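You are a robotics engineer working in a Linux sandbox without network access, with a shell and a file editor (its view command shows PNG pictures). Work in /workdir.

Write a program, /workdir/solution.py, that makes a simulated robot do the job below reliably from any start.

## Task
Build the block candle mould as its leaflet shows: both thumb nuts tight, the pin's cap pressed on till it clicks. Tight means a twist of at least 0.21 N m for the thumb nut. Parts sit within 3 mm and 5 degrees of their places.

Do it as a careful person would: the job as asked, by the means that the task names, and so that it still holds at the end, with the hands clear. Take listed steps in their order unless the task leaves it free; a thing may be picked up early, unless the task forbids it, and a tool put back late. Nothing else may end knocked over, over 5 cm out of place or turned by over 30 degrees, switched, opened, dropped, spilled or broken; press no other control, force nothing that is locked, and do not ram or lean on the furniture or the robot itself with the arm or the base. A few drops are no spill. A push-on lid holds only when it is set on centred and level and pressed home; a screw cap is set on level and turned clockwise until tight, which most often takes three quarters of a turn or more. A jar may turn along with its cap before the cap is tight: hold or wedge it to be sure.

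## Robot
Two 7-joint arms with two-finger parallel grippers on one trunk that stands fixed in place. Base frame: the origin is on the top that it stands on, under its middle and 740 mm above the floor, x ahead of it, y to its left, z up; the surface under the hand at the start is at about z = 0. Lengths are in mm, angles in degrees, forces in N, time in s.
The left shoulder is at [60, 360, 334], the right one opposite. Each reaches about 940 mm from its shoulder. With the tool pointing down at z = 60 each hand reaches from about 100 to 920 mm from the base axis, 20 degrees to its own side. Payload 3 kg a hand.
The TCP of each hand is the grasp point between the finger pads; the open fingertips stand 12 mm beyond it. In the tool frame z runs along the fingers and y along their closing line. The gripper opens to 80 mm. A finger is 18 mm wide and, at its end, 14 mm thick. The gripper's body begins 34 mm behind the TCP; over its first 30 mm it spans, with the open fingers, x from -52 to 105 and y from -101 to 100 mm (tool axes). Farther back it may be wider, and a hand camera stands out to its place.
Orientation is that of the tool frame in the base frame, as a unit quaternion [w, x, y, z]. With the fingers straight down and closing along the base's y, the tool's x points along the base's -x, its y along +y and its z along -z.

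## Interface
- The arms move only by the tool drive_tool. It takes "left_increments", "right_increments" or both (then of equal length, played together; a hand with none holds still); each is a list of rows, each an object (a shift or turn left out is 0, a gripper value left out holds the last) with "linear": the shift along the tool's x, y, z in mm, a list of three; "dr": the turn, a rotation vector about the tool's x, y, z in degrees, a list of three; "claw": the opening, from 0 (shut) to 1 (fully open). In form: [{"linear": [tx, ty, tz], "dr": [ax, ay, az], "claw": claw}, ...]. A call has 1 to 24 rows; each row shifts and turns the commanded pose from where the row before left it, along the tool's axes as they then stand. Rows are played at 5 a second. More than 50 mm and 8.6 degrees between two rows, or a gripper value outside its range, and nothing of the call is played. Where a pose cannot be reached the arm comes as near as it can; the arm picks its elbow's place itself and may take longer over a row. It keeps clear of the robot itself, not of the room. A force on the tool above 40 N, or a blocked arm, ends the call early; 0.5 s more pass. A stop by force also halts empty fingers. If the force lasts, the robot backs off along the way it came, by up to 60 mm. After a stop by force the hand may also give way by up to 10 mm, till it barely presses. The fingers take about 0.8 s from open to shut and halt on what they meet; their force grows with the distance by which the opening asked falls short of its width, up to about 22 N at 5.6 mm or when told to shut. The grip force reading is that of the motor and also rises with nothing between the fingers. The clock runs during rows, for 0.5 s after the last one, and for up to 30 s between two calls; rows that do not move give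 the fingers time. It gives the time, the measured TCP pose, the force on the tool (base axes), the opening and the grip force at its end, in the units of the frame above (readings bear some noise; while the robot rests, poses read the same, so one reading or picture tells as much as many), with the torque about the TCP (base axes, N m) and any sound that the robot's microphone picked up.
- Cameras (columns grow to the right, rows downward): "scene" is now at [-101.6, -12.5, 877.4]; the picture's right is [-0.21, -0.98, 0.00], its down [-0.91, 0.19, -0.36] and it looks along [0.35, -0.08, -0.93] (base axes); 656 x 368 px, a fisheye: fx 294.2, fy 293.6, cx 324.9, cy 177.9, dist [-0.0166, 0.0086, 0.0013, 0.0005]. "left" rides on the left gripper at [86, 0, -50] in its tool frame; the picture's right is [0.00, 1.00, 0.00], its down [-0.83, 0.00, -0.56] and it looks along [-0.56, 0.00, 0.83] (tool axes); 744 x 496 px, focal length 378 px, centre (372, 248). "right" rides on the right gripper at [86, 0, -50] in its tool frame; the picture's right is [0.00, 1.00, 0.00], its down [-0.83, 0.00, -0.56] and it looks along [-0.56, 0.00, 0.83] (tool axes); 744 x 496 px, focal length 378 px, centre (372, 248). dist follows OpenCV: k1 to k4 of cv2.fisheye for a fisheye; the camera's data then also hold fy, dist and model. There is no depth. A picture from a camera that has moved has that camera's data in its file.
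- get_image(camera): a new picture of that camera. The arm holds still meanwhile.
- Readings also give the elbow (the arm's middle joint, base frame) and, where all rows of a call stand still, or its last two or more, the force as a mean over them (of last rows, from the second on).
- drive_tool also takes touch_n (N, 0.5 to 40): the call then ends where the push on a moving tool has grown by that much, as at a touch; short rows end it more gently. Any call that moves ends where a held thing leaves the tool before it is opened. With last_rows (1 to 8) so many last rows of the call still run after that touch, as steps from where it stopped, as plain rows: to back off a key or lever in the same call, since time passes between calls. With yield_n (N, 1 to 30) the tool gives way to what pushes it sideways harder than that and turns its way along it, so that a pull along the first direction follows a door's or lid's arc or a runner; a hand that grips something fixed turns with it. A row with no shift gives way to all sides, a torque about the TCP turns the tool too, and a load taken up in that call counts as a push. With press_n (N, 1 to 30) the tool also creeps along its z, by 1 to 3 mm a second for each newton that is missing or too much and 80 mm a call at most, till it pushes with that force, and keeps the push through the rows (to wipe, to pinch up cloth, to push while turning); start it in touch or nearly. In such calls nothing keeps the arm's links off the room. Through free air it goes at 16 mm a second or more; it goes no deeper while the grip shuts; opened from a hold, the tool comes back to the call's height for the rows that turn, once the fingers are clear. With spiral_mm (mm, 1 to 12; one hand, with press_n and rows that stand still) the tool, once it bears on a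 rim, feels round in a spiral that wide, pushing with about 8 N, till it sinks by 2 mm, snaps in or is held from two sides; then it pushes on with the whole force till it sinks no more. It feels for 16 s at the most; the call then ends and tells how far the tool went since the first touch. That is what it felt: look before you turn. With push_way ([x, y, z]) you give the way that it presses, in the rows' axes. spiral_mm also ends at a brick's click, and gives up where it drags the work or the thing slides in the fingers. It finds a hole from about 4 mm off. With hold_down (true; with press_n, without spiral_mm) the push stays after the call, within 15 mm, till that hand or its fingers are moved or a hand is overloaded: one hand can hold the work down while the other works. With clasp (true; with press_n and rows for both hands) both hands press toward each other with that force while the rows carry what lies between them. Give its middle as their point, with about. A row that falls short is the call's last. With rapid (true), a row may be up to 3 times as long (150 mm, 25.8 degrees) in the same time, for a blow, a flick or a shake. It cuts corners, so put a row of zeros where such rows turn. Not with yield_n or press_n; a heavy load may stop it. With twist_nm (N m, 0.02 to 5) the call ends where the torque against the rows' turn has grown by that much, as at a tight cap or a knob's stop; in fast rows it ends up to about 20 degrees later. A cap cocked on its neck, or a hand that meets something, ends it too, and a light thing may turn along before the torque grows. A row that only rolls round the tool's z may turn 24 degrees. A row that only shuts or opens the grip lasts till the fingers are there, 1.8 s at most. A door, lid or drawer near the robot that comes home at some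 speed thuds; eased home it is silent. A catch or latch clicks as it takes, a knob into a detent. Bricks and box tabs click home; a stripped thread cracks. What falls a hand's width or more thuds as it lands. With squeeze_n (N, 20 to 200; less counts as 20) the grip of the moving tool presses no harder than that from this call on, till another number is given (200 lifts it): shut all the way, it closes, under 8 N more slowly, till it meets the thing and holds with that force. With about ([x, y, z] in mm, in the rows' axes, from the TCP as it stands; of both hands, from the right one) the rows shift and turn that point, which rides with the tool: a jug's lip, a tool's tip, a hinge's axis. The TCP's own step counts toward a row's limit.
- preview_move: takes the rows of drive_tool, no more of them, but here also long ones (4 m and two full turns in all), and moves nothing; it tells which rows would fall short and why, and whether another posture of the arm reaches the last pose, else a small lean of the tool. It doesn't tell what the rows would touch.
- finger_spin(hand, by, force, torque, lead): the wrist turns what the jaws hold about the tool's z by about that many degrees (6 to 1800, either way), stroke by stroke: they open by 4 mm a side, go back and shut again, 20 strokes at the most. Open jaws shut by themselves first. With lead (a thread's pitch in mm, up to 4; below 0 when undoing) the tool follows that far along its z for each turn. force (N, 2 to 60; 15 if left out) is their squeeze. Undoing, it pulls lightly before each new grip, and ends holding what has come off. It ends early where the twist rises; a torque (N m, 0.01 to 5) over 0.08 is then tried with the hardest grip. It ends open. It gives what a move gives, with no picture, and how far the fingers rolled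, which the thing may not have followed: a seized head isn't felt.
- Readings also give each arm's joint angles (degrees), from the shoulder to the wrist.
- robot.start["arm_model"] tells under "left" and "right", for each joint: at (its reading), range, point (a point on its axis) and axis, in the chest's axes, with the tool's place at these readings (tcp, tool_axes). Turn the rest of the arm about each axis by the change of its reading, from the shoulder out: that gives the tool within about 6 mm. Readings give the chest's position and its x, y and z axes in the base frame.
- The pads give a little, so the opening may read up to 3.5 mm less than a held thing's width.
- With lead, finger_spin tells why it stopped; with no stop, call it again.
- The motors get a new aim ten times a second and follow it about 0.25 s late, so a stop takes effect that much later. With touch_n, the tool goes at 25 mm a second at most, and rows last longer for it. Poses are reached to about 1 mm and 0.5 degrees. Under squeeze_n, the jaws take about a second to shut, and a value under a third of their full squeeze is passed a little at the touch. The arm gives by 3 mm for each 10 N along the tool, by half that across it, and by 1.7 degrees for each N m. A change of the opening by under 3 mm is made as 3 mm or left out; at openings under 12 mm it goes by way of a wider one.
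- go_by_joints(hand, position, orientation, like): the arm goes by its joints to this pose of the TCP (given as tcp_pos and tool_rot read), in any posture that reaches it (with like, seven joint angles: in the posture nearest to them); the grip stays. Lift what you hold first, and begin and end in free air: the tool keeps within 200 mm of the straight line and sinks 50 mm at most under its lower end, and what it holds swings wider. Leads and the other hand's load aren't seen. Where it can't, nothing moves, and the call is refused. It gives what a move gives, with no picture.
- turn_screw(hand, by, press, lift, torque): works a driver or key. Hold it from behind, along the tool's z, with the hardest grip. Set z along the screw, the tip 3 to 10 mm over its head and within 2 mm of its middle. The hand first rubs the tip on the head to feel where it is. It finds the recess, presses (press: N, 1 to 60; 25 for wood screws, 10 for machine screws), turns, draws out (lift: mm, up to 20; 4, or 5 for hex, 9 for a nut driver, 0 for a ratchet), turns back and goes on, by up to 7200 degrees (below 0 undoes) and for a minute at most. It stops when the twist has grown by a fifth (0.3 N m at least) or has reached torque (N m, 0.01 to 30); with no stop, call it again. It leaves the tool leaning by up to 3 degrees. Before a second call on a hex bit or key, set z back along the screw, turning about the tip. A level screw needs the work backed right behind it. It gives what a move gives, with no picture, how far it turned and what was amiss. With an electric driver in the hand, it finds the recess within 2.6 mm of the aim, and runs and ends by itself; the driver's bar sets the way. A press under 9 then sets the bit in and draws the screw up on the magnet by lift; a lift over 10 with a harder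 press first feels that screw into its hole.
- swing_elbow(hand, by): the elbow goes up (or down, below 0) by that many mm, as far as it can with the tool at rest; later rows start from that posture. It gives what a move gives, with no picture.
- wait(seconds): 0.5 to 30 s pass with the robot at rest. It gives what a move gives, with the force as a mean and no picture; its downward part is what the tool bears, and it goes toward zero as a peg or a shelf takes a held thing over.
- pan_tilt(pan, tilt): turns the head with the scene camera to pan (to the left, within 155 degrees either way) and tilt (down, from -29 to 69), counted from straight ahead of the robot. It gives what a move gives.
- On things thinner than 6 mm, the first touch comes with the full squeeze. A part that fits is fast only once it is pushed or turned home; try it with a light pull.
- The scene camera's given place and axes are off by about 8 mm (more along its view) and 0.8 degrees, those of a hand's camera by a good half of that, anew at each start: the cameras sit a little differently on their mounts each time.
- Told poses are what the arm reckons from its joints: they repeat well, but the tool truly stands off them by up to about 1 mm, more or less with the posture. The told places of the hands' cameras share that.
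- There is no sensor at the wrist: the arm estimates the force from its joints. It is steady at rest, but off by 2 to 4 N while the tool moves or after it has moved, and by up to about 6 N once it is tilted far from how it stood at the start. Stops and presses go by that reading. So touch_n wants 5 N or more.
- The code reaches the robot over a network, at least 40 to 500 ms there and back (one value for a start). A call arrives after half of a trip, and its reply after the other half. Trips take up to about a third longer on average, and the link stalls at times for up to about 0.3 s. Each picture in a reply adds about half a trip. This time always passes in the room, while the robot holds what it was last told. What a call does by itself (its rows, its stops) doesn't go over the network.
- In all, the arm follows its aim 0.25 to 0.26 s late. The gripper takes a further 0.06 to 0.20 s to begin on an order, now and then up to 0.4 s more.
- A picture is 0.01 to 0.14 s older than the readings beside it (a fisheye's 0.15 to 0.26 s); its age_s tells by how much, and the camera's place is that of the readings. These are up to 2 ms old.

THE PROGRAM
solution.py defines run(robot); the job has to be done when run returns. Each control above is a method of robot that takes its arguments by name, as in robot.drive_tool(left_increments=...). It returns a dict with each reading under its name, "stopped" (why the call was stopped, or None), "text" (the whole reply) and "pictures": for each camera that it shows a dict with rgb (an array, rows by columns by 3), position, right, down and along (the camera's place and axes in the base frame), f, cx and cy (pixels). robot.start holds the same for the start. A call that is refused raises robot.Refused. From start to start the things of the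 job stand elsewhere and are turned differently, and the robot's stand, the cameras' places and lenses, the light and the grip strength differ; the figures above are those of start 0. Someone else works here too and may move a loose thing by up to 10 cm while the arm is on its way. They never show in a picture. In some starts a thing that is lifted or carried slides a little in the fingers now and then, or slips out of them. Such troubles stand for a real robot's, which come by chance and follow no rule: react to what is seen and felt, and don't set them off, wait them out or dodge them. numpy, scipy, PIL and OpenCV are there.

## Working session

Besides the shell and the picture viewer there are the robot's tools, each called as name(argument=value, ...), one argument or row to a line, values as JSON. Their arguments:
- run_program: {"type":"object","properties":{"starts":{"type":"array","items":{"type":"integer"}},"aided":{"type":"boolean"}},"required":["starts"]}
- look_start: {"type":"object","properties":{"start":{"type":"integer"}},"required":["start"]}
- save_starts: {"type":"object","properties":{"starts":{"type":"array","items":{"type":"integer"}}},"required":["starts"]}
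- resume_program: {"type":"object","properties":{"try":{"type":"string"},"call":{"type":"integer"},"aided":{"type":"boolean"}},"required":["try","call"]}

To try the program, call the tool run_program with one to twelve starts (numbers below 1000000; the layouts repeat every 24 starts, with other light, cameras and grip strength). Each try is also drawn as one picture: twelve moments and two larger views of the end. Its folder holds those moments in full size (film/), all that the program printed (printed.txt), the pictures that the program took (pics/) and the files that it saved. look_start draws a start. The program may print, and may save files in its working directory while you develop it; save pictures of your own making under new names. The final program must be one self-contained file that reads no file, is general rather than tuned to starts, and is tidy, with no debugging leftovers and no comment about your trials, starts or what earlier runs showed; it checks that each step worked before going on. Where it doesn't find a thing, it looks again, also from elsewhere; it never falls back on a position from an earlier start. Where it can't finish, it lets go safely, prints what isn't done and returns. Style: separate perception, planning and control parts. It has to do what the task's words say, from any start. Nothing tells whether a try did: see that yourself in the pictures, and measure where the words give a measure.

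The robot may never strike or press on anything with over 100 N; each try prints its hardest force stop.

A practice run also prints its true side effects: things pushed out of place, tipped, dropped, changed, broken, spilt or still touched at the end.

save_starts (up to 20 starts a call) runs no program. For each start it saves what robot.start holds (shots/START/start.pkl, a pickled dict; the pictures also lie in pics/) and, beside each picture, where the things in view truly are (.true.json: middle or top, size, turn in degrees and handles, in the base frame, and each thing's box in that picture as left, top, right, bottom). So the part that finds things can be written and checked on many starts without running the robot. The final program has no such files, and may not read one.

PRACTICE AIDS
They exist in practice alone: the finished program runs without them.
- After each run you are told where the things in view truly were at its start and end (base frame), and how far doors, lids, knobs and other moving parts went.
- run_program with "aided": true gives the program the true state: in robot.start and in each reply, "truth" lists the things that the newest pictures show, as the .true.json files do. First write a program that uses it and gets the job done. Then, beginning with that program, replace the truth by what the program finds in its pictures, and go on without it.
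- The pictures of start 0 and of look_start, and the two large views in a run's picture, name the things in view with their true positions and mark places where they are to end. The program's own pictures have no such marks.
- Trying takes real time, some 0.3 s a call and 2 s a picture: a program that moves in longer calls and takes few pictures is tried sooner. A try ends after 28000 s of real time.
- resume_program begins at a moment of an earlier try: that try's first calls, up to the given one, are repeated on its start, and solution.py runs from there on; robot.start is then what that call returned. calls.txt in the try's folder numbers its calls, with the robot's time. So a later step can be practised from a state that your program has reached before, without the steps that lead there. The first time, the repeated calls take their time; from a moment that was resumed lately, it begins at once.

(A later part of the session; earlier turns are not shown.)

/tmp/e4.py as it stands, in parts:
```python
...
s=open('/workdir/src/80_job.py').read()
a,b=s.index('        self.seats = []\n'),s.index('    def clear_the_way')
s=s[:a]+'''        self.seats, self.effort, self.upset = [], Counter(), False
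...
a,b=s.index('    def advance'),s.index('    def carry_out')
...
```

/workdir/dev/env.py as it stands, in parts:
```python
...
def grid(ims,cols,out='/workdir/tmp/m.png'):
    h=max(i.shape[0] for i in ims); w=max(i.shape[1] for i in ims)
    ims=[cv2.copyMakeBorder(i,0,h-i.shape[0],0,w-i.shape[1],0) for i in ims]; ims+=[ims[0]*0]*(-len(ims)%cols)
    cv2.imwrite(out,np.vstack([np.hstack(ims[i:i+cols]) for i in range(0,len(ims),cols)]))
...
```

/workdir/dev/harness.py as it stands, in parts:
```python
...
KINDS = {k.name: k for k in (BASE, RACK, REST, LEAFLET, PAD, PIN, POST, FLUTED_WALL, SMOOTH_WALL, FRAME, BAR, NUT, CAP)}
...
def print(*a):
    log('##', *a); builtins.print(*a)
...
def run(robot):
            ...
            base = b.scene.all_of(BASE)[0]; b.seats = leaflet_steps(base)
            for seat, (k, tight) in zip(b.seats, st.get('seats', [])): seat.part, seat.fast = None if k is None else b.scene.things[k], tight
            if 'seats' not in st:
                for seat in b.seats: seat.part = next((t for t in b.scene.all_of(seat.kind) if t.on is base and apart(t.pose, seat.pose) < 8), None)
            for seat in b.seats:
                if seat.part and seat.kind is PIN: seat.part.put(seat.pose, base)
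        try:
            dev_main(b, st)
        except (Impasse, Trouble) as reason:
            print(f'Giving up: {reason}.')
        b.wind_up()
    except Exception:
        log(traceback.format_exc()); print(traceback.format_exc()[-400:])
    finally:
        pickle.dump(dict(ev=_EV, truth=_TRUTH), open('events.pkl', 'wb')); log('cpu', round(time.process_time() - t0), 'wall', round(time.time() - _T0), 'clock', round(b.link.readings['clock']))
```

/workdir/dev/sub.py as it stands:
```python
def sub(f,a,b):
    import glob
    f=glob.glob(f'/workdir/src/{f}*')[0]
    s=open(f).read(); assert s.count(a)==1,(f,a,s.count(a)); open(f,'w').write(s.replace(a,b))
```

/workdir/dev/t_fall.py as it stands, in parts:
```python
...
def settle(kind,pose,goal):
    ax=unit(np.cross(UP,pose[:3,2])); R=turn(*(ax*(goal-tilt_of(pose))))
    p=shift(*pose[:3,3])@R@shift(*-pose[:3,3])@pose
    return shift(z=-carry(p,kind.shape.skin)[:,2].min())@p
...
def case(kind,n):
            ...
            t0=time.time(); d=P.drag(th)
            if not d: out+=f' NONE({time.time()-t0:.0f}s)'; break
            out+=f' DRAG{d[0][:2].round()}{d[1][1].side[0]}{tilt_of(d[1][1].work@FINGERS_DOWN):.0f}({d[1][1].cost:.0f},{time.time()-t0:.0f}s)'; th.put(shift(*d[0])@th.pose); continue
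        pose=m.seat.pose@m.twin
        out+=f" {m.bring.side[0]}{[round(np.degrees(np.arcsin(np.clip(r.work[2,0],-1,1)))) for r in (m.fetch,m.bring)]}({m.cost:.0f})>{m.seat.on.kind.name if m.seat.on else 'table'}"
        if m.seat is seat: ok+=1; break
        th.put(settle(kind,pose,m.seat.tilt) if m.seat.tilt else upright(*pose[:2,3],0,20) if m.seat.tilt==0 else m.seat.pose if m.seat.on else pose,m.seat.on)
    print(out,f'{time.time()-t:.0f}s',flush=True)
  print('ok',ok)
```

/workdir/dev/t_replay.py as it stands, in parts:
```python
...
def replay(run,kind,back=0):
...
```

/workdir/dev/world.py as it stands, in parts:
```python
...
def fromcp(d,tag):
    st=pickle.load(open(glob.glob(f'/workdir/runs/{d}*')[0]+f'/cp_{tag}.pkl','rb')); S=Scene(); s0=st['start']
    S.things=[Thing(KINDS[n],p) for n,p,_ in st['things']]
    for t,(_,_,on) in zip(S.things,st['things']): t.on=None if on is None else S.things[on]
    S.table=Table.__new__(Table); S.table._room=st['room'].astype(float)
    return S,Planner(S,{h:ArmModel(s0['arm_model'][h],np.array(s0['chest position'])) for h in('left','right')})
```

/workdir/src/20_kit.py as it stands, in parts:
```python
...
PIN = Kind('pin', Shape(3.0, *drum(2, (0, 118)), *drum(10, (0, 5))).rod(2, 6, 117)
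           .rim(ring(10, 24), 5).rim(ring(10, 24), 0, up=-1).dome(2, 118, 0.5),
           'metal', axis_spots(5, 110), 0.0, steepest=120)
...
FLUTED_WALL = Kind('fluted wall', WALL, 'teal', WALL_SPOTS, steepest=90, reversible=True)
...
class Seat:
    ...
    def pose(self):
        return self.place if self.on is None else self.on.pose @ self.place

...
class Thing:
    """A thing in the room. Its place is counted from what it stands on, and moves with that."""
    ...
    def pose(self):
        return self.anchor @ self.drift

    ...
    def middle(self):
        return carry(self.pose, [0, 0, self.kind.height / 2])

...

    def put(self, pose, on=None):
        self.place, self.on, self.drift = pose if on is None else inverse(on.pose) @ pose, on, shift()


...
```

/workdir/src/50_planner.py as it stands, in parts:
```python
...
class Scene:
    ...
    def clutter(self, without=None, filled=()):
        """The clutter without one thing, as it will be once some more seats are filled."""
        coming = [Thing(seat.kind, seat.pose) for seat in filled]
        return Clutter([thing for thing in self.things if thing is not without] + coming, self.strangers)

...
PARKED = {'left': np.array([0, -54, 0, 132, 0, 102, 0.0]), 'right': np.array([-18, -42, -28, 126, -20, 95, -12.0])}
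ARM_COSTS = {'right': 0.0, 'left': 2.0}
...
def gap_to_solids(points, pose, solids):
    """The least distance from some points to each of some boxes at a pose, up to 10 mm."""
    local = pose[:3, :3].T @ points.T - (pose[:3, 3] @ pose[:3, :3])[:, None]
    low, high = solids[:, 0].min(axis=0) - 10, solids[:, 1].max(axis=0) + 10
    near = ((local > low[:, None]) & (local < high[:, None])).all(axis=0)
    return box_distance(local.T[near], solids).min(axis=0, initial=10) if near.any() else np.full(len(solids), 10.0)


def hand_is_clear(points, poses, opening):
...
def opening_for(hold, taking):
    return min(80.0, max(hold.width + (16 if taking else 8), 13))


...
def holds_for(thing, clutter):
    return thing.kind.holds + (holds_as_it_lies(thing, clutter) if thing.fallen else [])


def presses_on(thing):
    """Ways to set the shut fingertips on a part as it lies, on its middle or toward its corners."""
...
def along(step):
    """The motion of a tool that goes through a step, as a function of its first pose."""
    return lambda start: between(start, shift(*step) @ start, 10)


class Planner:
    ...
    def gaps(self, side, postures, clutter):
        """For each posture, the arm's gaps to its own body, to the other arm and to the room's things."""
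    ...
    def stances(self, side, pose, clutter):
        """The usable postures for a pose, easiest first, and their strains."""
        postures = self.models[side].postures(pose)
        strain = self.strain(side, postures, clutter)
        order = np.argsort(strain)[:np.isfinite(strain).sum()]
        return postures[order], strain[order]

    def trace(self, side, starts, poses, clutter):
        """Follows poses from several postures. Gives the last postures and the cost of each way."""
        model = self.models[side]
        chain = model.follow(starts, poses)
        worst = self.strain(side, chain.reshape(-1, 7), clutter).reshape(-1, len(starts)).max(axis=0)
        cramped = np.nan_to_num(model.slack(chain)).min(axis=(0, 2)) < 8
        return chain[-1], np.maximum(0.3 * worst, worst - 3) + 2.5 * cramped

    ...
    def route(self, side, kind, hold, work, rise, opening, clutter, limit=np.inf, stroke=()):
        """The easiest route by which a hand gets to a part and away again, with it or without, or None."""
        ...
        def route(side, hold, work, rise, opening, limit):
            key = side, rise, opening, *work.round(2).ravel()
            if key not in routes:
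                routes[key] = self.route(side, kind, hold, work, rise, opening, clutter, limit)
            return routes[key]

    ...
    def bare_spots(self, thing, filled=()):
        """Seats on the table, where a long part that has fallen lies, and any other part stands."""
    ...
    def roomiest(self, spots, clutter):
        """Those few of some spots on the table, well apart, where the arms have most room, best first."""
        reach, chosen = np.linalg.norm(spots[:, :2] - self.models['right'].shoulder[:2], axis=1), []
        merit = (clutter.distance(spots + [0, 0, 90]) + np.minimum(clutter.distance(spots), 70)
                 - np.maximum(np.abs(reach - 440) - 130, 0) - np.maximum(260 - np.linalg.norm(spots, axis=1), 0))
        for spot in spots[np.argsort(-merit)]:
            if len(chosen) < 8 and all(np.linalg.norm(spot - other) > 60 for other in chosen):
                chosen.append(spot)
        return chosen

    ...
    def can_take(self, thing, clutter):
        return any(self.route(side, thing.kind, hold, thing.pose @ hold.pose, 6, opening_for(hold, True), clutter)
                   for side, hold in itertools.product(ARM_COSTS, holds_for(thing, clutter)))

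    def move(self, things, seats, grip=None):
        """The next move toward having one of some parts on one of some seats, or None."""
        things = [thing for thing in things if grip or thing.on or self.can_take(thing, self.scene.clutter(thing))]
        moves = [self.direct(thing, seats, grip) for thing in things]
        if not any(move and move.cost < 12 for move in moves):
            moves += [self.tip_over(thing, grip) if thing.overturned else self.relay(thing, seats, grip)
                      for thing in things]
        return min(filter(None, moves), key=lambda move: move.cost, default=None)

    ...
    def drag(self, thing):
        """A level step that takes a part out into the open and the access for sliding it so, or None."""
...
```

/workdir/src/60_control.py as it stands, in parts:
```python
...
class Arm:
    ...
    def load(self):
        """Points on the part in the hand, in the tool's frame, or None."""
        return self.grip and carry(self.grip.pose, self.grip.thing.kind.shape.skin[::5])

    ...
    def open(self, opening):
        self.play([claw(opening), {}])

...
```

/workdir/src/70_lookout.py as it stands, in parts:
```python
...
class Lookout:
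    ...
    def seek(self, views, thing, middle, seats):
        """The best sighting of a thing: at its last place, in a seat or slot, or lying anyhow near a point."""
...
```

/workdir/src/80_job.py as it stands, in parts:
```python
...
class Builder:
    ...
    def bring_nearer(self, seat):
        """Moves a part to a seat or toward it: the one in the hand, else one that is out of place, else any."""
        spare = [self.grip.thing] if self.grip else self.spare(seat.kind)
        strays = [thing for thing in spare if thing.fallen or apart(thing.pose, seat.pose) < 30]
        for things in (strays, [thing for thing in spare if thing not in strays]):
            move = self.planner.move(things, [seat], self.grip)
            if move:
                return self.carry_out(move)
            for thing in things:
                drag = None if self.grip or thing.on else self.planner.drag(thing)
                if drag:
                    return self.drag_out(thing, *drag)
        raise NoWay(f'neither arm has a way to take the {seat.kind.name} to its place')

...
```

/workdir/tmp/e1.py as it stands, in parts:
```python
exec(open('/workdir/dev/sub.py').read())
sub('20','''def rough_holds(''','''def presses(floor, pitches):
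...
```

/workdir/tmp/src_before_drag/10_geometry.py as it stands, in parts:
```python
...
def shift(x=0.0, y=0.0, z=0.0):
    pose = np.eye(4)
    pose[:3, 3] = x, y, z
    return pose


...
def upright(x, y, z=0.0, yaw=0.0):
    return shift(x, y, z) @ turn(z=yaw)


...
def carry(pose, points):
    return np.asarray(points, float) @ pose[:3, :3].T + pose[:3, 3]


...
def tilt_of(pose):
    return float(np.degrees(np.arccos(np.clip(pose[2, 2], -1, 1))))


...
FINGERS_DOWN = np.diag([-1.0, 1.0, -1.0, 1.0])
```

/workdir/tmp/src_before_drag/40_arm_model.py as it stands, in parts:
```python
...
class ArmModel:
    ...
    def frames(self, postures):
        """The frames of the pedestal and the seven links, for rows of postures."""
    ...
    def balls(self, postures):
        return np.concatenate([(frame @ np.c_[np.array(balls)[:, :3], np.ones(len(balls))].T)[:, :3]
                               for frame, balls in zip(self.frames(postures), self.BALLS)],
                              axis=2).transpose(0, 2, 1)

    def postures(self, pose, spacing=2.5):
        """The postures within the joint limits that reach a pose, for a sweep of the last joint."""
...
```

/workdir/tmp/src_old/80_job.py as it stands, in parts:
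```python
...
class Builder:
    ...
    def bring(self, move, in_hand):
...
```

```bash
cd /workdir; export OMP_NUM_THREADS=1; cat > dev/t_map.py <<'E'
# t_map.py run:kind:back ... : caches replay cases, draws top views
exec(open('/workdir/dev/t_replay.py').read())
def cached(a):
    run,name,back=a.split(':'); kind=KINDS[name]; S,P,L,views,th,mid,seats=replay(run,kind,int(back)); f=f'/workdir/tmp/case_{run}_{name[:4]}.npy'
    if not os.path.exists(f): np.save(f,L.seek(views,th,mid,seats).pose)
    th.put(np.load(f)); th.astray=False
    return S,P,th,next(s for s in seats if s.kind is kind and not s.part)
def topview(S,th,extra=()):
    room=S.table._room; im=np.zeros((750,1380,3),np.uint8); im[:]=np.where(cv2.resize(room,(1380,750))[::-1,::-1,None]>0,(225,245,225),(255,255,255))
    f=lambda p:(int(510-p[1]),int(660-p[0])); cl=S.clutter(th)
    for p in cl.points[np.argsort(cl.points[:,2])][1:]: cv2.circle(im,f(p),2,(int(max(0,200-p[2]*2)),int(max(0,200-p[2]*2)),200 if p[2]<40 else 60),-1)
    for p in carry(th.pose,th.kind.shape.skin): cv2.circle(im,f(p),2,(0,180,0),-1)
    for p in extra: cv2.circle(im,f(p),5,(255,0,0),-1)
    for c in ((60,-360),(60,360),(-20,0)): cv2.circle(im,f(c),90 if c[1] else 55,(0,0,0),1)
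    return cv2.resize(im,None,fx=0.55,fy=0.55,interpolation=cv2.INTER_AREA)
if sys.argv[0].endswith('t_map.py'):
    ims=[]
    for a in sys.argv[1:]:
        if ':' in a: S,P,th,seat=cached(a)
        else: s,S,P,th,seat,steps=case(KINDS[a.split('/')[0]],int(a.split('/')[1]))
        ims.append(topview(S,th,[s.pose[:3,3] for s in P.bare_spots(th)]))
    grid(ims,2)
E
sed -i "s#^exec(open('/workdir/dev/t_replay.py').read())#exec(open('/workdir/dev/t_replay.py').read()); exec(open('/workdir/dev/t_fall.py').read())#" dev/t_map.py
timeout 560 python3 dev/t_map.py "041_start0:fluted wall:0" "041_start13:post:0" "041_start2:fluted wall:0" "fluted wall/7" "fluted wall/8" "fluted wall/15"; cat tmp/fall_wall2.txt; tail -3 tmp/fall_wall.txt
```

```text
6 L10 [ 163. -252.] gap 10 tilt 90: DRAG[-68.  18.]l0(11,40s) r[35, 35](16)>table r[35, -55](3)>base 61s
7 L22 [ 53. -98.] gap 28 tilt 90: DRAG[-45. -78.]l0(6,58s) l[0, 0](11)>table l[-24, 66](5)>base 79s
8 L17 [ 185. -139.] gap 16 tilt 90: DRAG[-45.  78.]l0(1,13s) r[-24, -24](11)>table l[-24, 66](6)>base 40s
22 L18 [454.  23.] gap 7 tilt 90: r[-12, 78](6)>rack r[0, 0](1)>base 5s
23 L0 [110.  44.] gap 60 tilt 90: r[-12, 78](13)>rack l[0, 0](4)>base 10s
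ok 16
```

View /workdir/tmp/m.png

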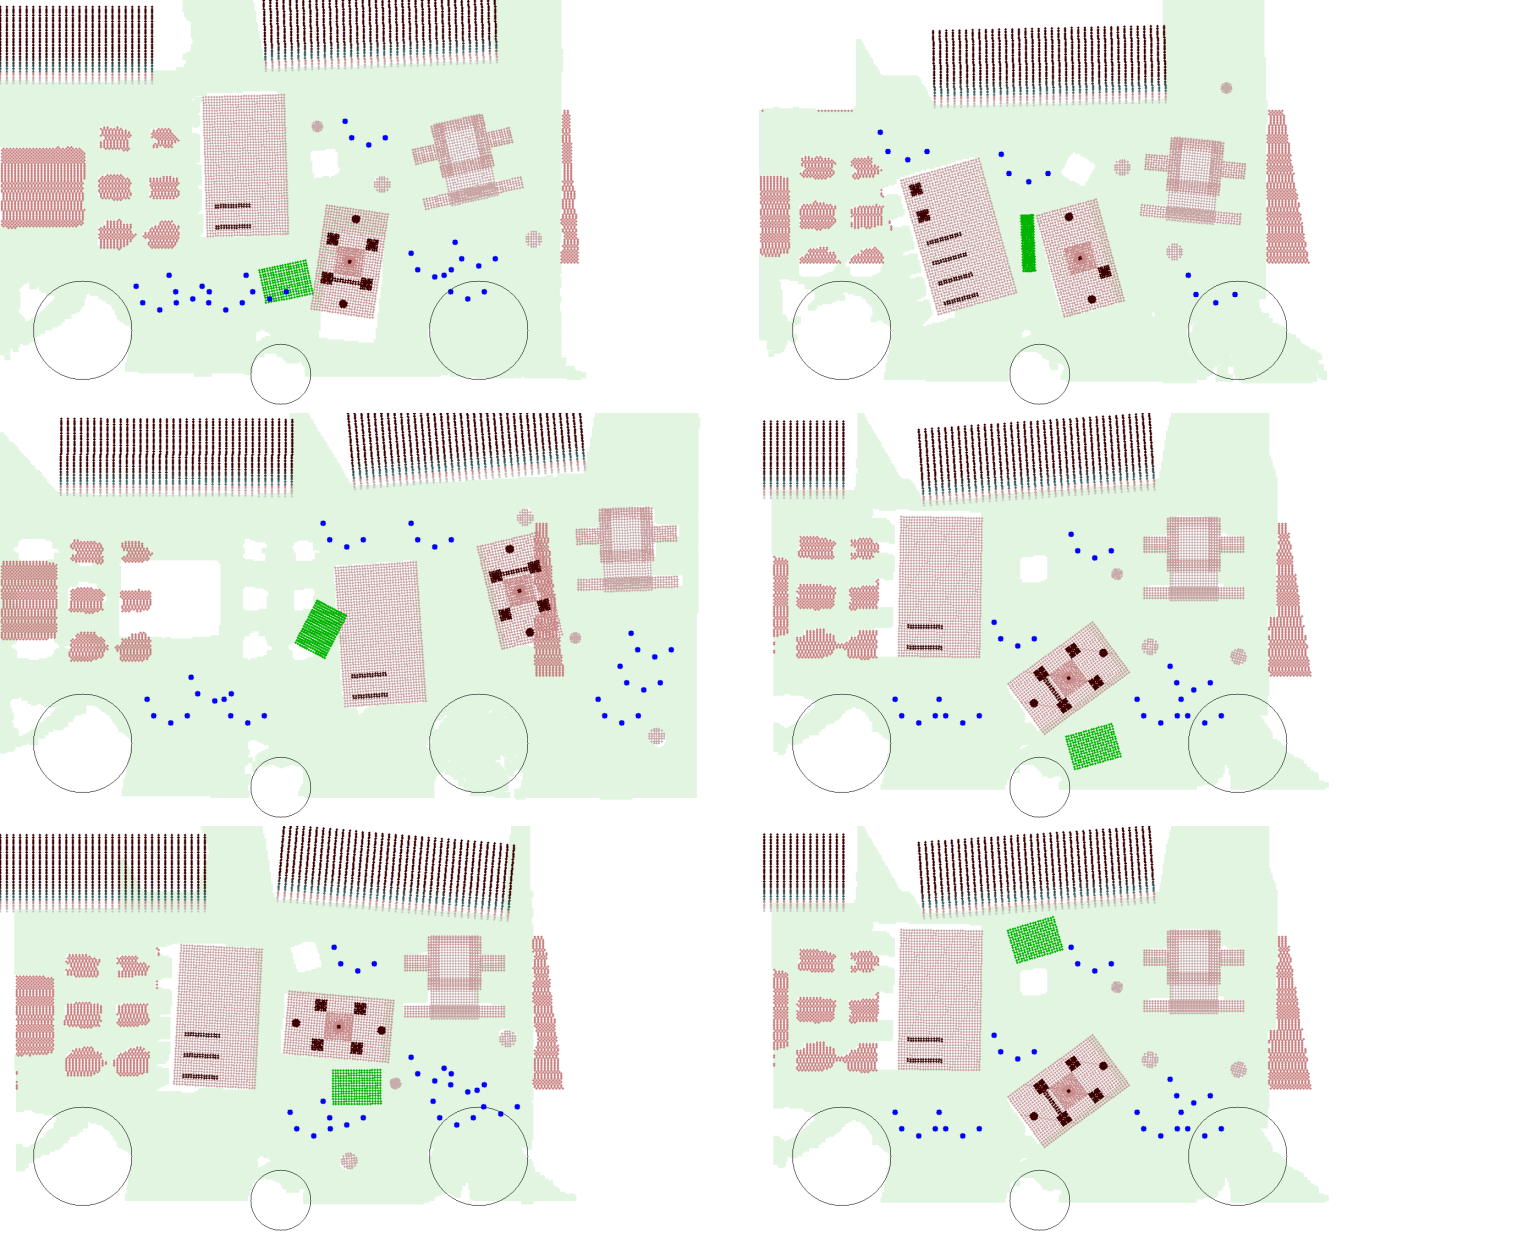

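```bash
cd /workdir; export OMP_NUM_THREADS=1; cat > tmp/e2.py <<'E'
exec(open('/workdir/dev/sub.py').read())
sub('20','''    def put(self, pose, on=None):''','''    def ground(self):
        """Lays a fallen thing on the table, where the pictures show it a hair over or under that."""
        lowest = carry(self.pose, self.kind.shape.skin)[:, 2].min()
        if self.fallen and lowest < 1.5:
            self.put(shift(z=-lowest) @ self.pose)

    def put(self, pose, on=None):''')
sub('50','''        things = [thing for thing in things if grip or thing.on or self.can_take(''','''        for thing in things:
            thing.ground()
        things = [thing for thing in things if grip or thing.on or self.can_take(''')
E
python3 tmp/e2.py; sed -i "s#glob.glob(f'/workdir/runs/{d}\*')\[0\]#sorted(glob.glob(f'/workdir/runs/{d}*'))[0]#" dev/world.py; cat > dev/t_case.py <<'E'
# t_case.py case ... : plans cached replay cases (run:kind:back) or t_fall cases (kind/n) to the end
exec(open('/workdir/dev/t_map.py').read())
for a in sys.argv[1:]:
    if ':' in a: S,P,th,seat=cached(a)
    else: s,S,P,th,seat,steps=case(KINDS[a.split('/')[0]],int(a.split('/')[1]))
    kind=th.kind; out=f'{a} {th.middle.round()} tilt {tilt_of(th.pose):.0f}:'; t=time.time()
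    for k in range(7):
        m=P.move([th],[seat])
        if not m:
            t0=time.time(); d=P.drag(th)
            if not d: out+=f' NONE({time.time()-t0:.0f}s)'; break
            out+=f' DRAG{d[0][:2].round()}{d[1][1].side[0]}{tilt_of(d[1][1].work@FINGERS_DOWN):.0f}({d[1][1].cost:.0f},{time.time()-t0:.0f}s)'; p=shift(*d[0])@th.pose
            th.put(settle(kind,p,90) if 45<tilt_of(p)<135 and kind is not PIN else p); continue
        pose=m.seat.pose@m.twin
        out+=f" {m.bring.side[0]}{[round(np.degrees(np.arcsin(np.clip(r.work[2,0],-1,1)))) for r in (m.fetch,m.bring)]}({m.cost:.0f})>{m.seat.on.kind.name if m.seat.on else 'table'}"
        if m.seat is seat: break
        th.put(settle(kind,pose,m.seat.tilt) if m.seat.tilt else upright(*pose[:2,3],0,20) if m.seat.tilt==0 else m.seat.pose if m.seat.on else pose,m.seat.on)
    print(out,f'{time.time()-t:.0f}s',flush=True)
E
rm -f tmp/case_041_start2_*; cat tmp/fall_wall2.txt; pkill -f t_fall.py;  (python3 dev/t_case.py "fluted wall/"{13,15,18,20,21} > tmp/c2.txt 2>&1 &); timeout 560 python3 dev/t_case.py "041_start0:fluted wall:0" "041_start13:post:0" "041_start2:fluted wall:0" post/{0..9}; cat tmp/c2.txt
```

```text
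6 L10 [ 163. -252.] gap 10 tilt 90: DRAG[-68.  18.]l0(11,40s) r[35, 35](16)>table r[35, -55](3)>base 61s
7 L22 [ 53. -98.] gap 28 tilt 90: DRAG[-45. -78.]l0(6,58s) l[0, 0](11)>table l[-24, 66](5)>base 79s
8 L17 [ 185. -139.] gap 16 tilt 90: DRAG[-45.  78.]l0(1,13s) r[-24, -24](11)>table l[-24, 66](6)>base 40s
041_start0:fluted wall:0 [148. -10.   1.] tilt 90: r[0, 0](8)>table r[35, -55](2)>base 11s
041_start13:post:0 [218.  21.  10.] tilt 90: DRAG[174.  47.]r0(1,1s) l[-23, 66](4)>base 6s
041_start2:fluted wall:0 [267. -73.   9.] tilt 90: DRAG[-26.  15.]r0(1,2s) DRAG[-26. -15.]r0(1,2s) DRAG[35. 20.]r18(0,3s) DRAG[-29.  -8.]r0(1,2s) DRAG[29.  8.]r0(1,3s) DRAG[-29.  -8.]r0(1,2s) DRAG[29.  8.]r0(1,3s) 17s
post/0 [ 377. -318.    9.] tilt 90: r[-12, 78](1)>base 3s
post/1 [407.  39.   9.] tilt 90: r[46, -44](0)>base 2s
post/2 [ 279. -310.    9.] tilt 90: l[0, 90](15)>rack l[12, 12](3)>base 14s
post/3 [341.  -4.   9.] tilt 90: l[35, -55](4)>base 4s
post/4 [464. -25.   9.] tilt 90: r[46, -44](1)>base 1s
post/5 [455. -67.   9.] tilt 90: r[-12, 78](7)>rack r[0, 0](1)>base 4s
post/6 [497. -64.   9.] tilt 90: r[-24, 66](1)>base 3s
post/7 [162.  96.   9.] tilt 90: DRAG[174. -47.]r0(0,4s) l[-24, 66](8)>rack r[12, 12](2)>base 18s
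post/8 [ 149. -163.    9.] tilt 90: l[-24, 66](4)>base 5s
post/9 [ 475. -322.    9.] tilt 90: DRAG[ 15. -26.]r18(0,3s) DRAG[ 0. 30.]r18(0,3s) DRAG[  0. -30.]r18(0,3s) DRAG[ 0. 30.]r18(0,3s) DRAG[  0. -30.]r18(0,3s) DRAG[ 0. 30.]r18(0,3s) DRAG[  0. -30.]r18(0,3s) 32s
fluted wall/13 [ 173. -281.    2.] tilt 90: NONE(82s) 84s
fluted wall/15 [453.   8.   2.] tilt 90: DRAG[-77. -21.]r0(0,1s) l[46, -44](4)>base 5s
fluted wall/18 [ 126. -235.    2.] tilt 90: DRAG[-28. 106.]l0(5,17s) r[-24, 66](3)>base 20s
```

```bash
cd /workdir; export OMP_NUM_THREADS=1; (python3 dev/t_case.py post/{10..23} > tmp/c3.txt 2>&1 &);  timeout 560 python3 dev/t_map.py  "041_start2:fluted wall:0" "post/9" "fluted wall/13" "fluted wall/20"; cat tmp/c2.txt
```

```text
fluted wall/13 [ 173. -281.    2.] tilt 90: NONE(82s) 84s
fluted wall/15 [453.   8.   2.] tilt 90: DRAG[-77. -21.]r0(0,1s) l[46, -44](4)>base 5s
fluted wall/18 [ 126. -235.    2.] tilt 90: DRAG[-28. 106.]l0(5,17s) r[-24, 66](3)>base 20s
```

View /workdir/tmp/m.png

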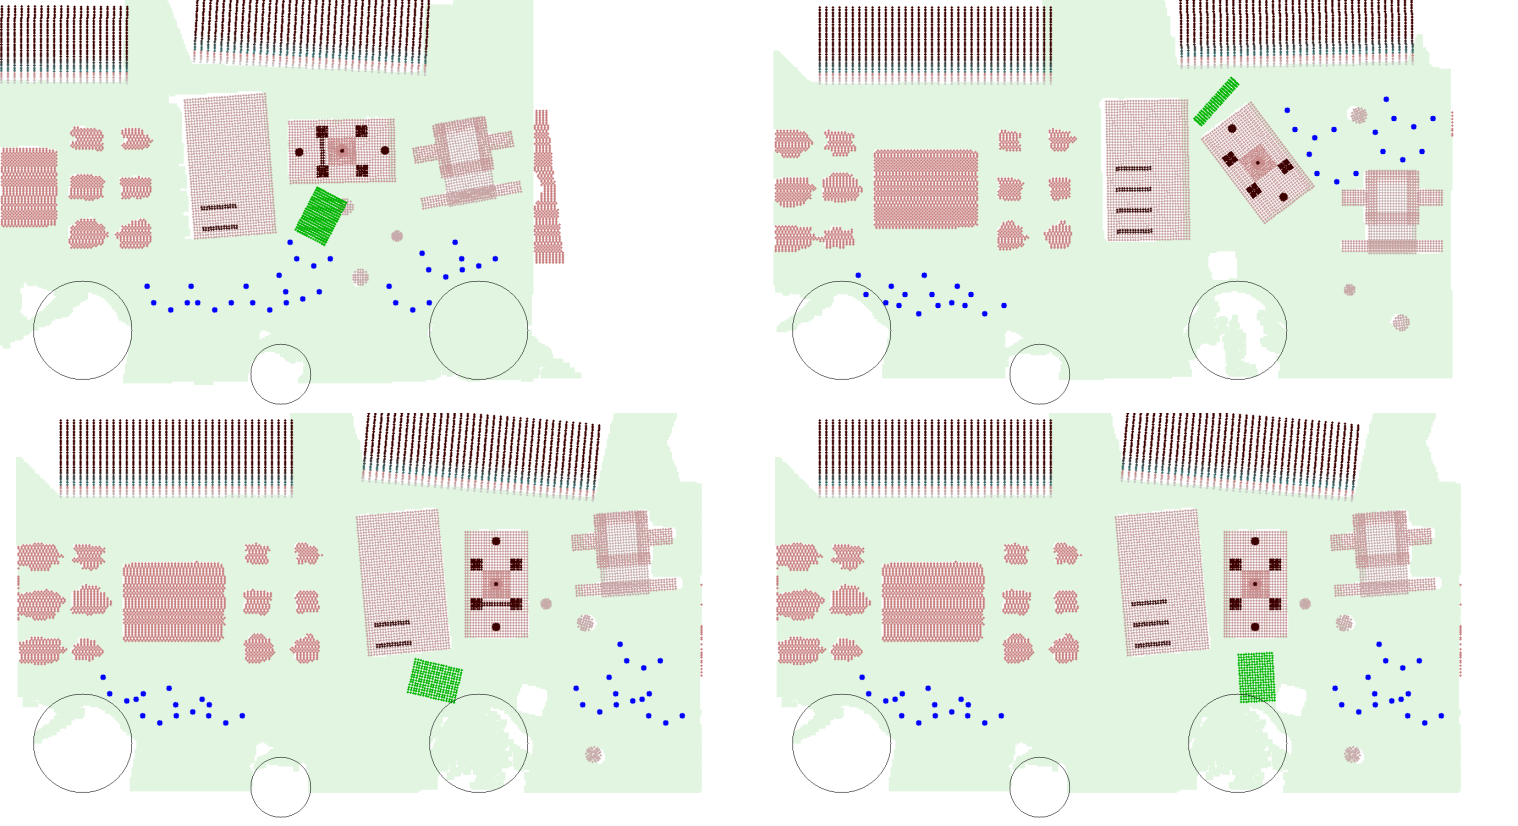

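```bash
cd /workdir; export OMP_NUM_THREADS=1; cat > tmp/d1.py <<'E'
exec(open('/workdir/dev/t_map.py').read())
def why(P,side,th,hold,work,opening,cl,stroke=()):
    near=cl.near(work,300)
    if not hand_is_clear(near,[work],opening): return 'hand'
    if not hand_is_clear(near,stroke,opening): return 'handstroke'
    q=P.models[side].postures(work)
    if not len(q): return 'ik'
    st,_=P.stances(side,work,cl)
    if not len(st):
        g=P.gaps(side,q,cl); b=g[g.min(1).argmax()]; return 'gap'+'sor'[b.argmin()] if b.min()<3 else 'limit'
    if stroke and not np.isfinite(P.trace(side,st[::4],stroke,cl)[1]).any(): return 'stroke'
    return 'ok' if P.route(side,th.kind,hold,work,30 if stroke else 6,opening,cl,np.inf,stroke) else 'route'
S,P,th,seat=cached("041_start2:fluted wall:0"); th.put(settle(th.kind,shift(-26,15,0)@th.pose,90)); cl=S.clutter(th)
for st in ((0,0),(-40,30),(-80,60),(-90,120)):
    t2=Thing(th.kind,shift(*st)@th.pose); H=holds_for(t2,cl)
    print(st,len(H),Counter((side,why(P,side,t2,h,t2.pose@h.pose,opening_for(h,True),cl)) for side in ARM_COSTS for h in H), gap_to_solids(cl.points,t2.pose,th.kind.shape.solids).min())
for n in (13,20):
    s,S,P,th,seat,steps=case(FLUTED_WALL,n); cl=S.clutter(th); H=presses_on(th)
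    for st in ((0,30,0),(0,100,0)):
        print(n,st,len(H),Counter((side,why(P,side,th,h,th.pose@h.pose,8,cl,along(np.array(st))(th.pose@h.pose))) for side in ARM_COSTS for h in H[::3]))
E
timeout 560 python3 tmp/d1.py; cat tmp/c2.txt tmp/c3.txt | tail -16
```

```text
(0, 0) 32 Counter({('right', 'hand'): 32, ('left', 'hand'): 32}) 9.733729470147479
(-40, 30) 32 Counter({('right', 'hand'): 32, ('left', 'hand'): 32}) 10.0
(-80, 60) 32 Counter({('right', 'hand'): 32, ('left', 'hand'): 32}) 10.0
(-90, 120) 32 Counter({('right', 'hand'): 32, ('left', 'hand'): 32}) 10.0
13 (0, 30, 0) 400 Counter({('right', 'hand'): 68, ('left', 'hand'): 68, ('left', 'gapo'): 40, ('right', 'gaps'): 28, ('right', 'handstroke'): 25, ('left', 'handstroke'): 25, ('right', 'ik'): 13, ('left', 'ik'): 1})
13 (0, 100, 0) 400 Counter({('right', 'hand'): 68, ('left', 'hand'): 68, ('right', 'handstroke'): 43, ('left', 'handstroke'): 43, ('left', 'gapo'): 23, ('right', 'gaps'): 14, ('right', 'ik'): 9})
20 (0, 30, 0) 400 Counter({('right', 'hand'): 63, ('left', 'hand'): 63, ('left', 'gapo'): 44, ('right', 'gaps'): 40, ('right', 'ik'): 20, ('left', 'ik'): 16, ('right', 'handstroke'): 11, ('left', 'handstroke'): 11})
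20 (0, 100, 0) 400 Counter({('right', 'hand'): 63, ('left', 'hand'): 63, ('right', 'handstroke'): 35, ('left', 'handstroke'): 35, ('left', 'gapo'): 25, ('right', 'gaps'): 24, ('right', 'ik'): 12, ('left', 'ik'): 11})
fluted wall/13 [ 173. -281.    2.] tilt 90: NONE(82s) 84s
fluted wall/15 [453.   8.   2.] tilt 90: DRAG[-77. -21.]r0(0,1s) l[46, -44](4)>base 5s
fluted wall/18 [ 126. -235.    2.] tilt 90: DRAG[-28. 106.]l0(5,17s) r[-24, 66](3)>base 20s
fluted wall/20 [ 179. -395.    2.] tilt 90: NONE(88s) 89s
post/10 [ 237. -249.    9.] tilt 90: r[46, -44](4)>base 8s
post/11 [ 278. -124.    9.] tilt 90: DRAG[-29.   8.]r0(2,1s) l[-24, 66](13)>rack r[0, 0](1)>base 7s
post/12 [170. -31.   9.] tilt 90: l[-24, 66](4)>base 6s
```

```bash
cd /workdir; export OMP_NUM_THREADS=1; cat > tmp/d2.py <<'E'
exec(open('/workdir/dev/t_map.py').read())
for n in (13,20):
    s,S,P,th,seat,steps=case(FLUTED_WALL,n); cl=S.clutter(th); H=presses_on(th); M=P.models['left']; O=P.other_arm['left'][0]
    print('right parked tool',P.models['right'].frames(PARKED['right'])[-1][0,:3,3].round())
    res=[]
    for h in H:
        w=th.pose@h.pose
        if hand_is_clear(cl.near(w,300),[w],8):
            q=M.postures(w)
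            if len(q):
                B=M.balls(q); d=np.linalg.norm(B[:,:,None]-O[None,None],axis=3)-M.RADII[:,None]-M.RADII[None]
                k=d.reshape(len(q),-1).min(1).argmax(); i,j=np.unravel_index(d[k].argmin(),d[k].shape)
                d2=d[:,:,M.LINK_OF<=1].reshape(len(q),-1).min(1).max()
                res.append((round(d[k].min()),round(d2),int(M.LINK_OF[i]),int(M.LINK_OF[j]),w[:2,3].round().tolist(),round(tilt_of(w@FINGERS_DOWN))))
    for r in sorted(res)[-6:]: print(n,r)
    for r in sorted(res,key=lambda r:r[1])[-3:]: print(n,'by fixed',r)
E
timeout 560 python3 tmp/d2.py; cat tmp/c2.txt tmp/c3.txt | tail -12
```

```text
right parked tool [ 227. -670.  501.]
13 (-18, -18, 7, 0, [180.0, -310.0], 18)
13 (-13, -13, 7, 0, [168.0, -281.0], 18)
13 (-12, -12, 7, 0, [196.0, -260.0], 0)
13 (-11, -11, 7, 0, [161.0, -251.0], 0)
13 (-10, -10, 7, 0, [156.0, -251.0], 18)
13 (-3, -3, 7, 0, [196.0, -260.0], 0)
13 by fixed (-11, -11, 7, 0, [161.0, -251.0], 0)
13 by fixed (-10, -10, 7, 0, [156.0, -251.0], 18)
13 by fixed (-3, -3, 7, 0, [196.0, -260.0], 0)
right parked tool [ 227. -670.  501.]
20 (-35, -35, 7, 0, [179.0, -395.0], 0)
20 (-33, -33, 7, 0, [179.0, -395.0], 0)
20 (-28, -28, 7, 0, [204.0, -375.0], 0)
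20 (-27, -27, 7, 0, [209.0, -415.0], 18)
20 (-24, -24, 7, 0, [204.0, -375.0], 0)
20 (-16, -16, 7, 0, [206.0, -412.0], 0)
20 by fixed (-27, -27, 7, 0, [209.0, -415.0], 18)
20 by fixed (-24, -24, 7, 0, [204.0, -375.0], 0)
20 by fixed (-16, -16, 7, 0, [206.0, -412.0], 0)
fluted wall/13 [ 173. -281.    2.] tilt 90: NONE(82s) 84s
fluted wall/15 [453.   8.   2.] tilt 90: DRAG[-77. -21.]r0(0,1s) l[46, -44](4)>base 5s
fluted wall/18 [ 126. -235.    2.] tilt 90: DRAG[-28. 106.]l0(5,17s) r[-24, 66](3)>base 20s
fluted wall/20 [ 179. -395.    2.] tilt 90: NONE(88s) 89s
post/10 [ 237. -249.    9.] tilt 90: r[46, -44](4)>base 8s
post/11 [ 278. -124.    9.] tilt 90: DRAG[-29.   8.]r0(2,1s) l[-24, 66](13)>rack r[0, 0](1)>base 7s
post/12 [170. -31.   9.] tilt 90: l[-24, 66](4)>base 6s
post/13 [ 498. -342.    9.] tilt 90: DRAG[ 0. 40.]r0(0,19s) DRAG[  0. -30.]r0(0,5s) DRAG[-15. -26.]r0(1,9s) NONE(13s) 51s
```

```bash
cd /workdir; export OMP_NUM_THREADS=1; cat > tmp/e3.py <<'E'
exec(open('/workdir/dev/sub.py').read())
sub('50',' - np.maximum(260 - np.linalg.norm(spots, axis=1), 0))',')')
sub('80','''                if drag:
''','''                if drag:
                    self.effort[self.advance, seat] += 1
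''')
sub('80','''    except (Impasse, Trouble) as reason:
        print(f'Giving up: {reason}.')
''','''    except (Impasse, Trouble) as reason:
        print(f'Giving up: {reason}.')
    except (ArithmeticError, LookupError, ValueError) as error:
        print(f'Giving up: a reckoning failed with {error!r}.')
''')
E
python3 tmp/e3.py; sleep 200; cat tmp/c2.txt tmp/c3.txt | tail -12; cat dev/harness.py; cat dev/m_all.py; cat dev/t_plan.py
```

```text
fluted wall/13 [ 173. -281.    2.] tilt 90: NONE(82s) 84s
fluted wall/15 [453.   8.   2.] tilt 90: DRAG[-77. -21.]r0(0,1s) l[46, -44](4)>base 5s
fluted wall/18 [ 126. -235.    2.] tilt 90: DRAG[-28. 106.]l0(5,17s) r[-24, 66](3)>base 20s
fluted wall/20 [ 179. -395.    2.] tilt 90: NONE(88s) 89s
fluted wall/21 [ 61. -99.   2.] tilt 90: DRAG[49. 49.]l0(3,16s) DRAG[68. 18.]r0(3,4s) DRAG[-26. -15.]r0(1,2s) DRAG[39. 10.]r0(2,2s) DRAG[-29.  -8.]r0(1,1s) DRAG[29.  8.]r0(1,1s) DRAG[-29.  -8.]r0(1,1s) 187s
post/10 [ 237. -249.    9.] tilt 90: r[46, -44](4)>base 8s
post/11 [ 278. -124.    9.] tilt 90: DRAG[-29.   8.]r0(2,1s) l[-24, 66](13)>rack r[0, 0](1)>base 7s
post/12 [170. -31.   9.] tilt 90: l[-24, 66](4)>base 6s
post/13 [ 498. -342.    9.] tilt 90: DRAG[ 0. 40.]r0(0,19s) DRAG[  0. -30.]r0(0,5s) DRAG[-15. -26.]r0(1,9s) NONE(13s) 51s
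post/14 [ 178. -174.    9.] tilt 90: l[-12, 78](3)>base 9s


# ---- dev harness ----
import pickle, base64, time, traceback, builtins, zlib
np.set_printoptions(linewidth=200, suppress=True, precision=2)
_LOG = open('log.txt', 'w'); _EV = []; _N = [RESUME_CALL]
KINDS = {k.name: k for k in (BASE, RACK, REST, LEAFLET, PAD, PIN, POST, FLUTED_WALL, SMOOTH_WALL, FRAME, BAR, NUT, CAP)}
def log(*a):
    builtins.print(*a, file=_LOG, flush=True)
def print(*a):
    log('##', *a); builtins.print(*a)
_call = Link.call
class DevStop(Exception): pass
_T0 = time.time(); DEV_LIMIT = 7000
def _logged(self, name, **kw):
    if time.time() - _T0 > DEV_LIMIT: raise DevStop('dev time limit')
    try:
        r = _call(self, name, **kw)
    except Trouble as t:
        log('REFUSED', name, kw, t); raise
    _N[0] += 1
    side = kw.get('hand') or kw.get('camera') or ('left' if 'left_increments' in kw else 'right')
    if 'clock' in r:
        rows = kw.get(side + '_increments', [])
        opts = {k: v for k, v in kw.items() if 'increments' not in k and k not in ('position', 'orientation', 'like', 'hand')}
        T = tool_pose(r, side); tilt = as_step(T @ FINGERS_DOWN)
        log(_N[0], f"{r['clock']:.0f}s", name[:5], side[0], len(rows), opts or '', 'p', np.array(r[side + '_tcp_pos']), 'z', T[:2, 2].round(3), 'F', np.array(r[side + '_wrist_force']), 'M', np.array(r[side + '_ft_torque']),
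            'w', r[side + '_gripper_width'], np.round(r[side + '_joint angles']).astype(int) if len(rows) > 6 or name[0] == 'g' else '', r['stopped'] or '', ' | '.join(l for l in r['text'].split('\n') if not l.startswith(('left_', 'right_', 'clock', 'chest', 'head', 'truth', 'stops so far', 'stopped', 'left joints', 'right joints')))[:400])
    elif name == 'get_image':
        log(_N[0], 'image', side)
    else:
        log(_N[0], name, r['text'][:200])
    _TRUTH.extend((_N[0], t) for t in r.get('truth', []))
    return r
_TRUTH = []
Link.call = _logged
_init = View.__init__
def _numbered(v, *a):
    _init(v, *a); v.number = _N[0]
    cv2.imwrite(f'v{v.number}.png', v.rgb[:, :, ::-1].astype(np.uint8))
View.__init__ = _numbered
_track = track
def track(views, shape, pose, slack, blockers, pivot=None):
    seen = _track(views, shape, pose, slack, blockers, pivot)
    name = next((k.name for k in KINDS.values() if k.shape is shape), '?')
    log('   track', len(_EV), name, [v.number for v in views], 'd', as_step(inverse(pose) @ seen.pose).round(2), 'z', round(seen.pose[2, 3], 1), 'sup', round(seen.support, 2), seen.points)
    _EV.append(dict(name=name, views=[(v.number, (v.focal, *(v.centre + 0.5)), v.tool, v.mount, v.opening) for v in views], prior=pose, slack=slack, pivot=pivot, pose=seen.pose, support=seen.support, blockers=list(blockers), fronts=[v.in_front for v in views]))
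    return seen
def checkpoint(b, tag):
    things = b.scene.things
    if b.grip or b.pilot.route or b.upset: return
    if isinstance(tag, Seat):
        if not tag.part: return
        tag = ('t' if tag.fast else '') + str(b.seats.index(tag))
    st = dict(things=[(t.kind.name, t.place, None if t.on is None else things.index(t.on)) for t in things],
              arms={s: (a.mount, a.calibrated) for s, a in b.arms.items()}, working=b.pilot.working.side, start=b._start, call=_N[0],
              room=b.scene.table._room.astype(np.uint8), strangers=b.scene.strangers.astype(np.int16),
              seats=[(things.index(s.part) if s.part else None, s.fast) for s in b.seats])
    pickle.dump(st, open(f'cp_{tag}.pkl', 'wb')); log('=== checkpoint', tag, 'call', _N[0])
def run(robot):
    st = pickle.loads(zlib.decompress(base64.b64decode(RESUME))) if RESUME else None
    start = st['start'] if st else {k: v for k, v in robot.start.items()}
    b = Builder(robot, start)
    b._start = {k: v for k, v in start.items() if k not in ('pictures', 'truth')}
    b._start['pictures'] = {c: {k: v for k, v in p.items() if k != 'rgb'} for c, p in start['pictures'].items()}
    t0 = time.process_time()
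    try:
        if st:
            if 'clock' not in robot.start: b.link.call('wait', seconds=0.5)
            b.scene.things = [Thing(KINDS[n], p) for n, p, _ in st['things']]
            for t, (_, _, on) in zip(b.scene.things, st['things']): t.on = None if on is None else b.scene.things[on]
            for s, (m, c) in st['arms'].items(): b.arms[s].mount, b.arms[s].calibrated = m, c
            b.pilot.working = b.arms[st['working']]
            b.scene.table = Table.__new__(Table); b.scene.table._room = st['room'].astype(float)
            b.scene.strangers = st.get('strangers', b.scene.strangers).astype(float)
            base = b.scene.all_of(BASE)[0]; b.seats = leaflet_steps(base)
            for seat, (k, tight) in zip(b.seats, st.get('seats', [])): seat.part, seat.fast = None if k is None else b.scene.things[k], tight
            if 'seats' not in st:
                for seat in b.seats: seat.part = next((t for t in b.scene.all_of(seat.kind) if t.on is base and apart(t.pose, seat.pose) < 8), None)
            for seat in b.seats:
                if seat.part and seat.kind is PIN: seat.part.put(seat.pose, base)
        try:
            dev_main(b, st)
        except (Impasse, Trouble) as reason:
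            print(f'Giving up: {reason}.')
        b.wind_up()
    except Exception:
        log(traceback.format_exc()); print(traceback.format_exc()[-400:])
    finally:
        pickle.dump(dict(ev=_EV, truth=_TRUTH), open('events.pkl', 'wb')); log('cpu', round(time.process_time() - t0), 'wall', round(time.time() - _T0), 'clock', round(b.link.readings['clock']))
def dev_main(b, st):
    b.build()
exec(open('/workdir/dev/world.py').read())
import os; LIM=float(os.environ.get("LIM",999))
def show(m): return f'{m.bring.side[0]}{-pitch_of(m.hold) or ""}'+(f'd{m.drop}' if m.drop else '')+f'({m.cost:.0f})'
def acc(P,*a):
    try: r=P.access(*a); return f'{r[1].side[0]}{-pitch_of(r[0])}({r[1].cost:.0f})'
    except Trouble: return 'NONE'
for s in map(int,sys.argv[1:]):
    S,P=world(s); base=S.all_of(BASE)[0]; row=f'{s:2d}'; t=time.time(); steps=leaflet_steps(base)
    step=next((x for x in [p-base.pose[:3,3] for p in P.elbow_room(base)] if np.linalg.norm(x)<LIM and acc(P,base,base.pose,BASE.holds,lambda w:between(w,shift(*x)@w,10))!="NONE"),None)
    if step is not None: row+=f' slide {step.round()} '+acc(P,base,base.pose,BASE.holds,lambda w:between(w,shift(*step)@w,10)); base.put(shift(*step)@base.pose)
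    for kind in (NUT,CAP):
        seats=[x for x in steps if x.kind is kind]; filled=steps[:steps.index(seats[0])]
        for th in S.all_of(kind):
            if not P.direct(th,seats,None,filled):
                m=P.relay(th,seats,None,filled); row+=f' early {kind.name}:'+(show(m) if m else 'NONE')
                if m: th.put(m.seat.pose@m.twin)
    for seat in steps:
        ths=[x for x in S.all_of(seat.kind) if x.on is not base]; row+=f' {seat.kind.name[:2]}:'
        for k in range(3):
            m=P.move(ths[:1] if seat.kind is POST else ths,[seat])
            if not m: row+='NONE'; th=ths[0]; break
            row+=show(m); th=m.thing
            if m.seat is seat: break
            th.put(m.seat.pose@m.twin,m.seat.on); row+='>'
        th.place,th.on=seat.place,base
        if seat.kind is NUT:
            row+="+"+acc(P,th,shift(z=-THREAD)@seat.pose,NUT.holds,lambda w:stroke_poses(seat.pose,w)[1:])
        if seat.kind is CAP: row+='+'+acc(P,th,seat.pose,CAP_PUSHES)
    print(row,round(time.time()-t),flush=True)
```

```bash
cd /workdir; export OMP_NUM_THREADS=1; (python3 dev/t_plan.py 11 16 17 19 4 20 > tmp/plan.txt 2>&1 &); sleep 280; tail -n +6 tmp/c3.txt; cat tmp/plan.txt; ps aux | grep t_case | head -3
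```

```text
post/15 [ 63. -69.   9.] tilt 90: DRAG[-64. -64.]l0(2,18s) DRAG[147. -85.]l0(13,15s) r[46, -44](16)>rack r[12, 12](2)>base 282s
post/16 [411. -56.   9.] tilt 90: DRAG[52. 30.]r0(0,1s) r[0, 90](8)>rack l[0, 0](2)>base 10s
post/17 [183. -89.   9.] tilt 90: r[46, -44](1)>base 4s
post/18 [ 509. -165.    9.] tilt 90: r[-12, 78](7)>rack l[0, 0](2)>base 8s
post/19 [191. -50.   9.] tilt 90: l[-24, 66](4)>base 9s
post/20 [ 183. -359.    9.] tilt 90: NONE(62s) 64s
post/21 [404.  56.   9.] tilt 90: r[-24, 66](2)>base 2s
post/22 [404. -82.   9.] tilt 90: r[-24, 66](1)>base 1s
post/23 [482. -84.   9.] tilt 90: r[35, -55](11)>rack r[0, 0](1)>base 5s
11 pa:r30(4) pi:r(1) po:r(1) po:l(2) po:r(1) po:r(1) fl:rd17(2) fl:rd17(1) sm:r12d17(2) sm:rd17(1) fr:r(1) ba:r(2) nu:l(3)+r0(0) nu:l-12(5)+l0(0) ca:r(1)+r0(1) 61
16 pa:r30(4) pi:r(2) po:r(2) po:l(2) po:r(1) po:r(1) fl:rd17(3) fl:rd17(1) sm:r12d17(3) sm:rd17(1) fr:r(1) ba:r(2) nu:r(0)+r0(1) nu:l(4)+l0(0) ca:r(2)+r0(1) 49
17 pa:r30(3) pi:r(1) po:r(1) po:r(3) po:r(1) po:r(1) fl:rd17(2) fl:rd17(1) sm:rd17(2) sm:rd17(1) fr:r(1) ba:r(2) nu:l(3)+r0(0) nu:r-25(3)+l0(0) ca:l(3)+r0(1) 63
19 pa:r30(5) pi:r(0) po:r(1) po:r(1) po:r(1) po:r(1) fl:rd17(1) fl:rd17(1) sm:rd17(1) sm:rd17(1) fr:r(1) ba:r(3) nu:r25(3)+r0(1) nu:l(4)+r0(0) ca:l(2)+r0(0) 66
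agent    19237  0.0  0.0   4320  2608 ?        S    19:32   0:00 grep t_case
```

```bash
cd /workdir; sleep 60; cat tmp/plan.txt | tail -2; pkill -f t_plan; python3 dev/final.py; python3 -m pyflakes solution.py 2>&1 | head; grep -n "log(\|checkpoint\|dev" solution.py | head
```

```text
19 pa:r30(5) pi:r(0) po:r(1) po:r(1) po:r(1) po:r(1) fl:rd17(1) fl:rd17(1) sm:rd17(1) sm:rd17(1) fr:r(1) ba:r(3) nu:r25(3)+r0(1) nu:l(4)+r0(0) ca:l(2)+r0(0) 66
 4 slide [ 42. -14.   0.] r40(0) early nut:r-24(19) pa:r(7)>r30(3) pi:r(2) po:l(4) po:r12(7) po:r(1) po:r(1) fl:r12d17(3) fl:r25d17(4) sm:r25d22(4) sm:r38d17(5) fr:r(1) ba:r(2) nu:r(2)+r12(1) nu:r12(2)+r12(0) ca:r(2)+r0(1) 91
2496 lines
python3.13: No module named pyflakes
945:            tint = np.log(cv2.blur(view.rgb, (3, 3))[cells] + 1) @ [[-0.5, 0.5], [1, 0], [-0.5, -0.5]]
```

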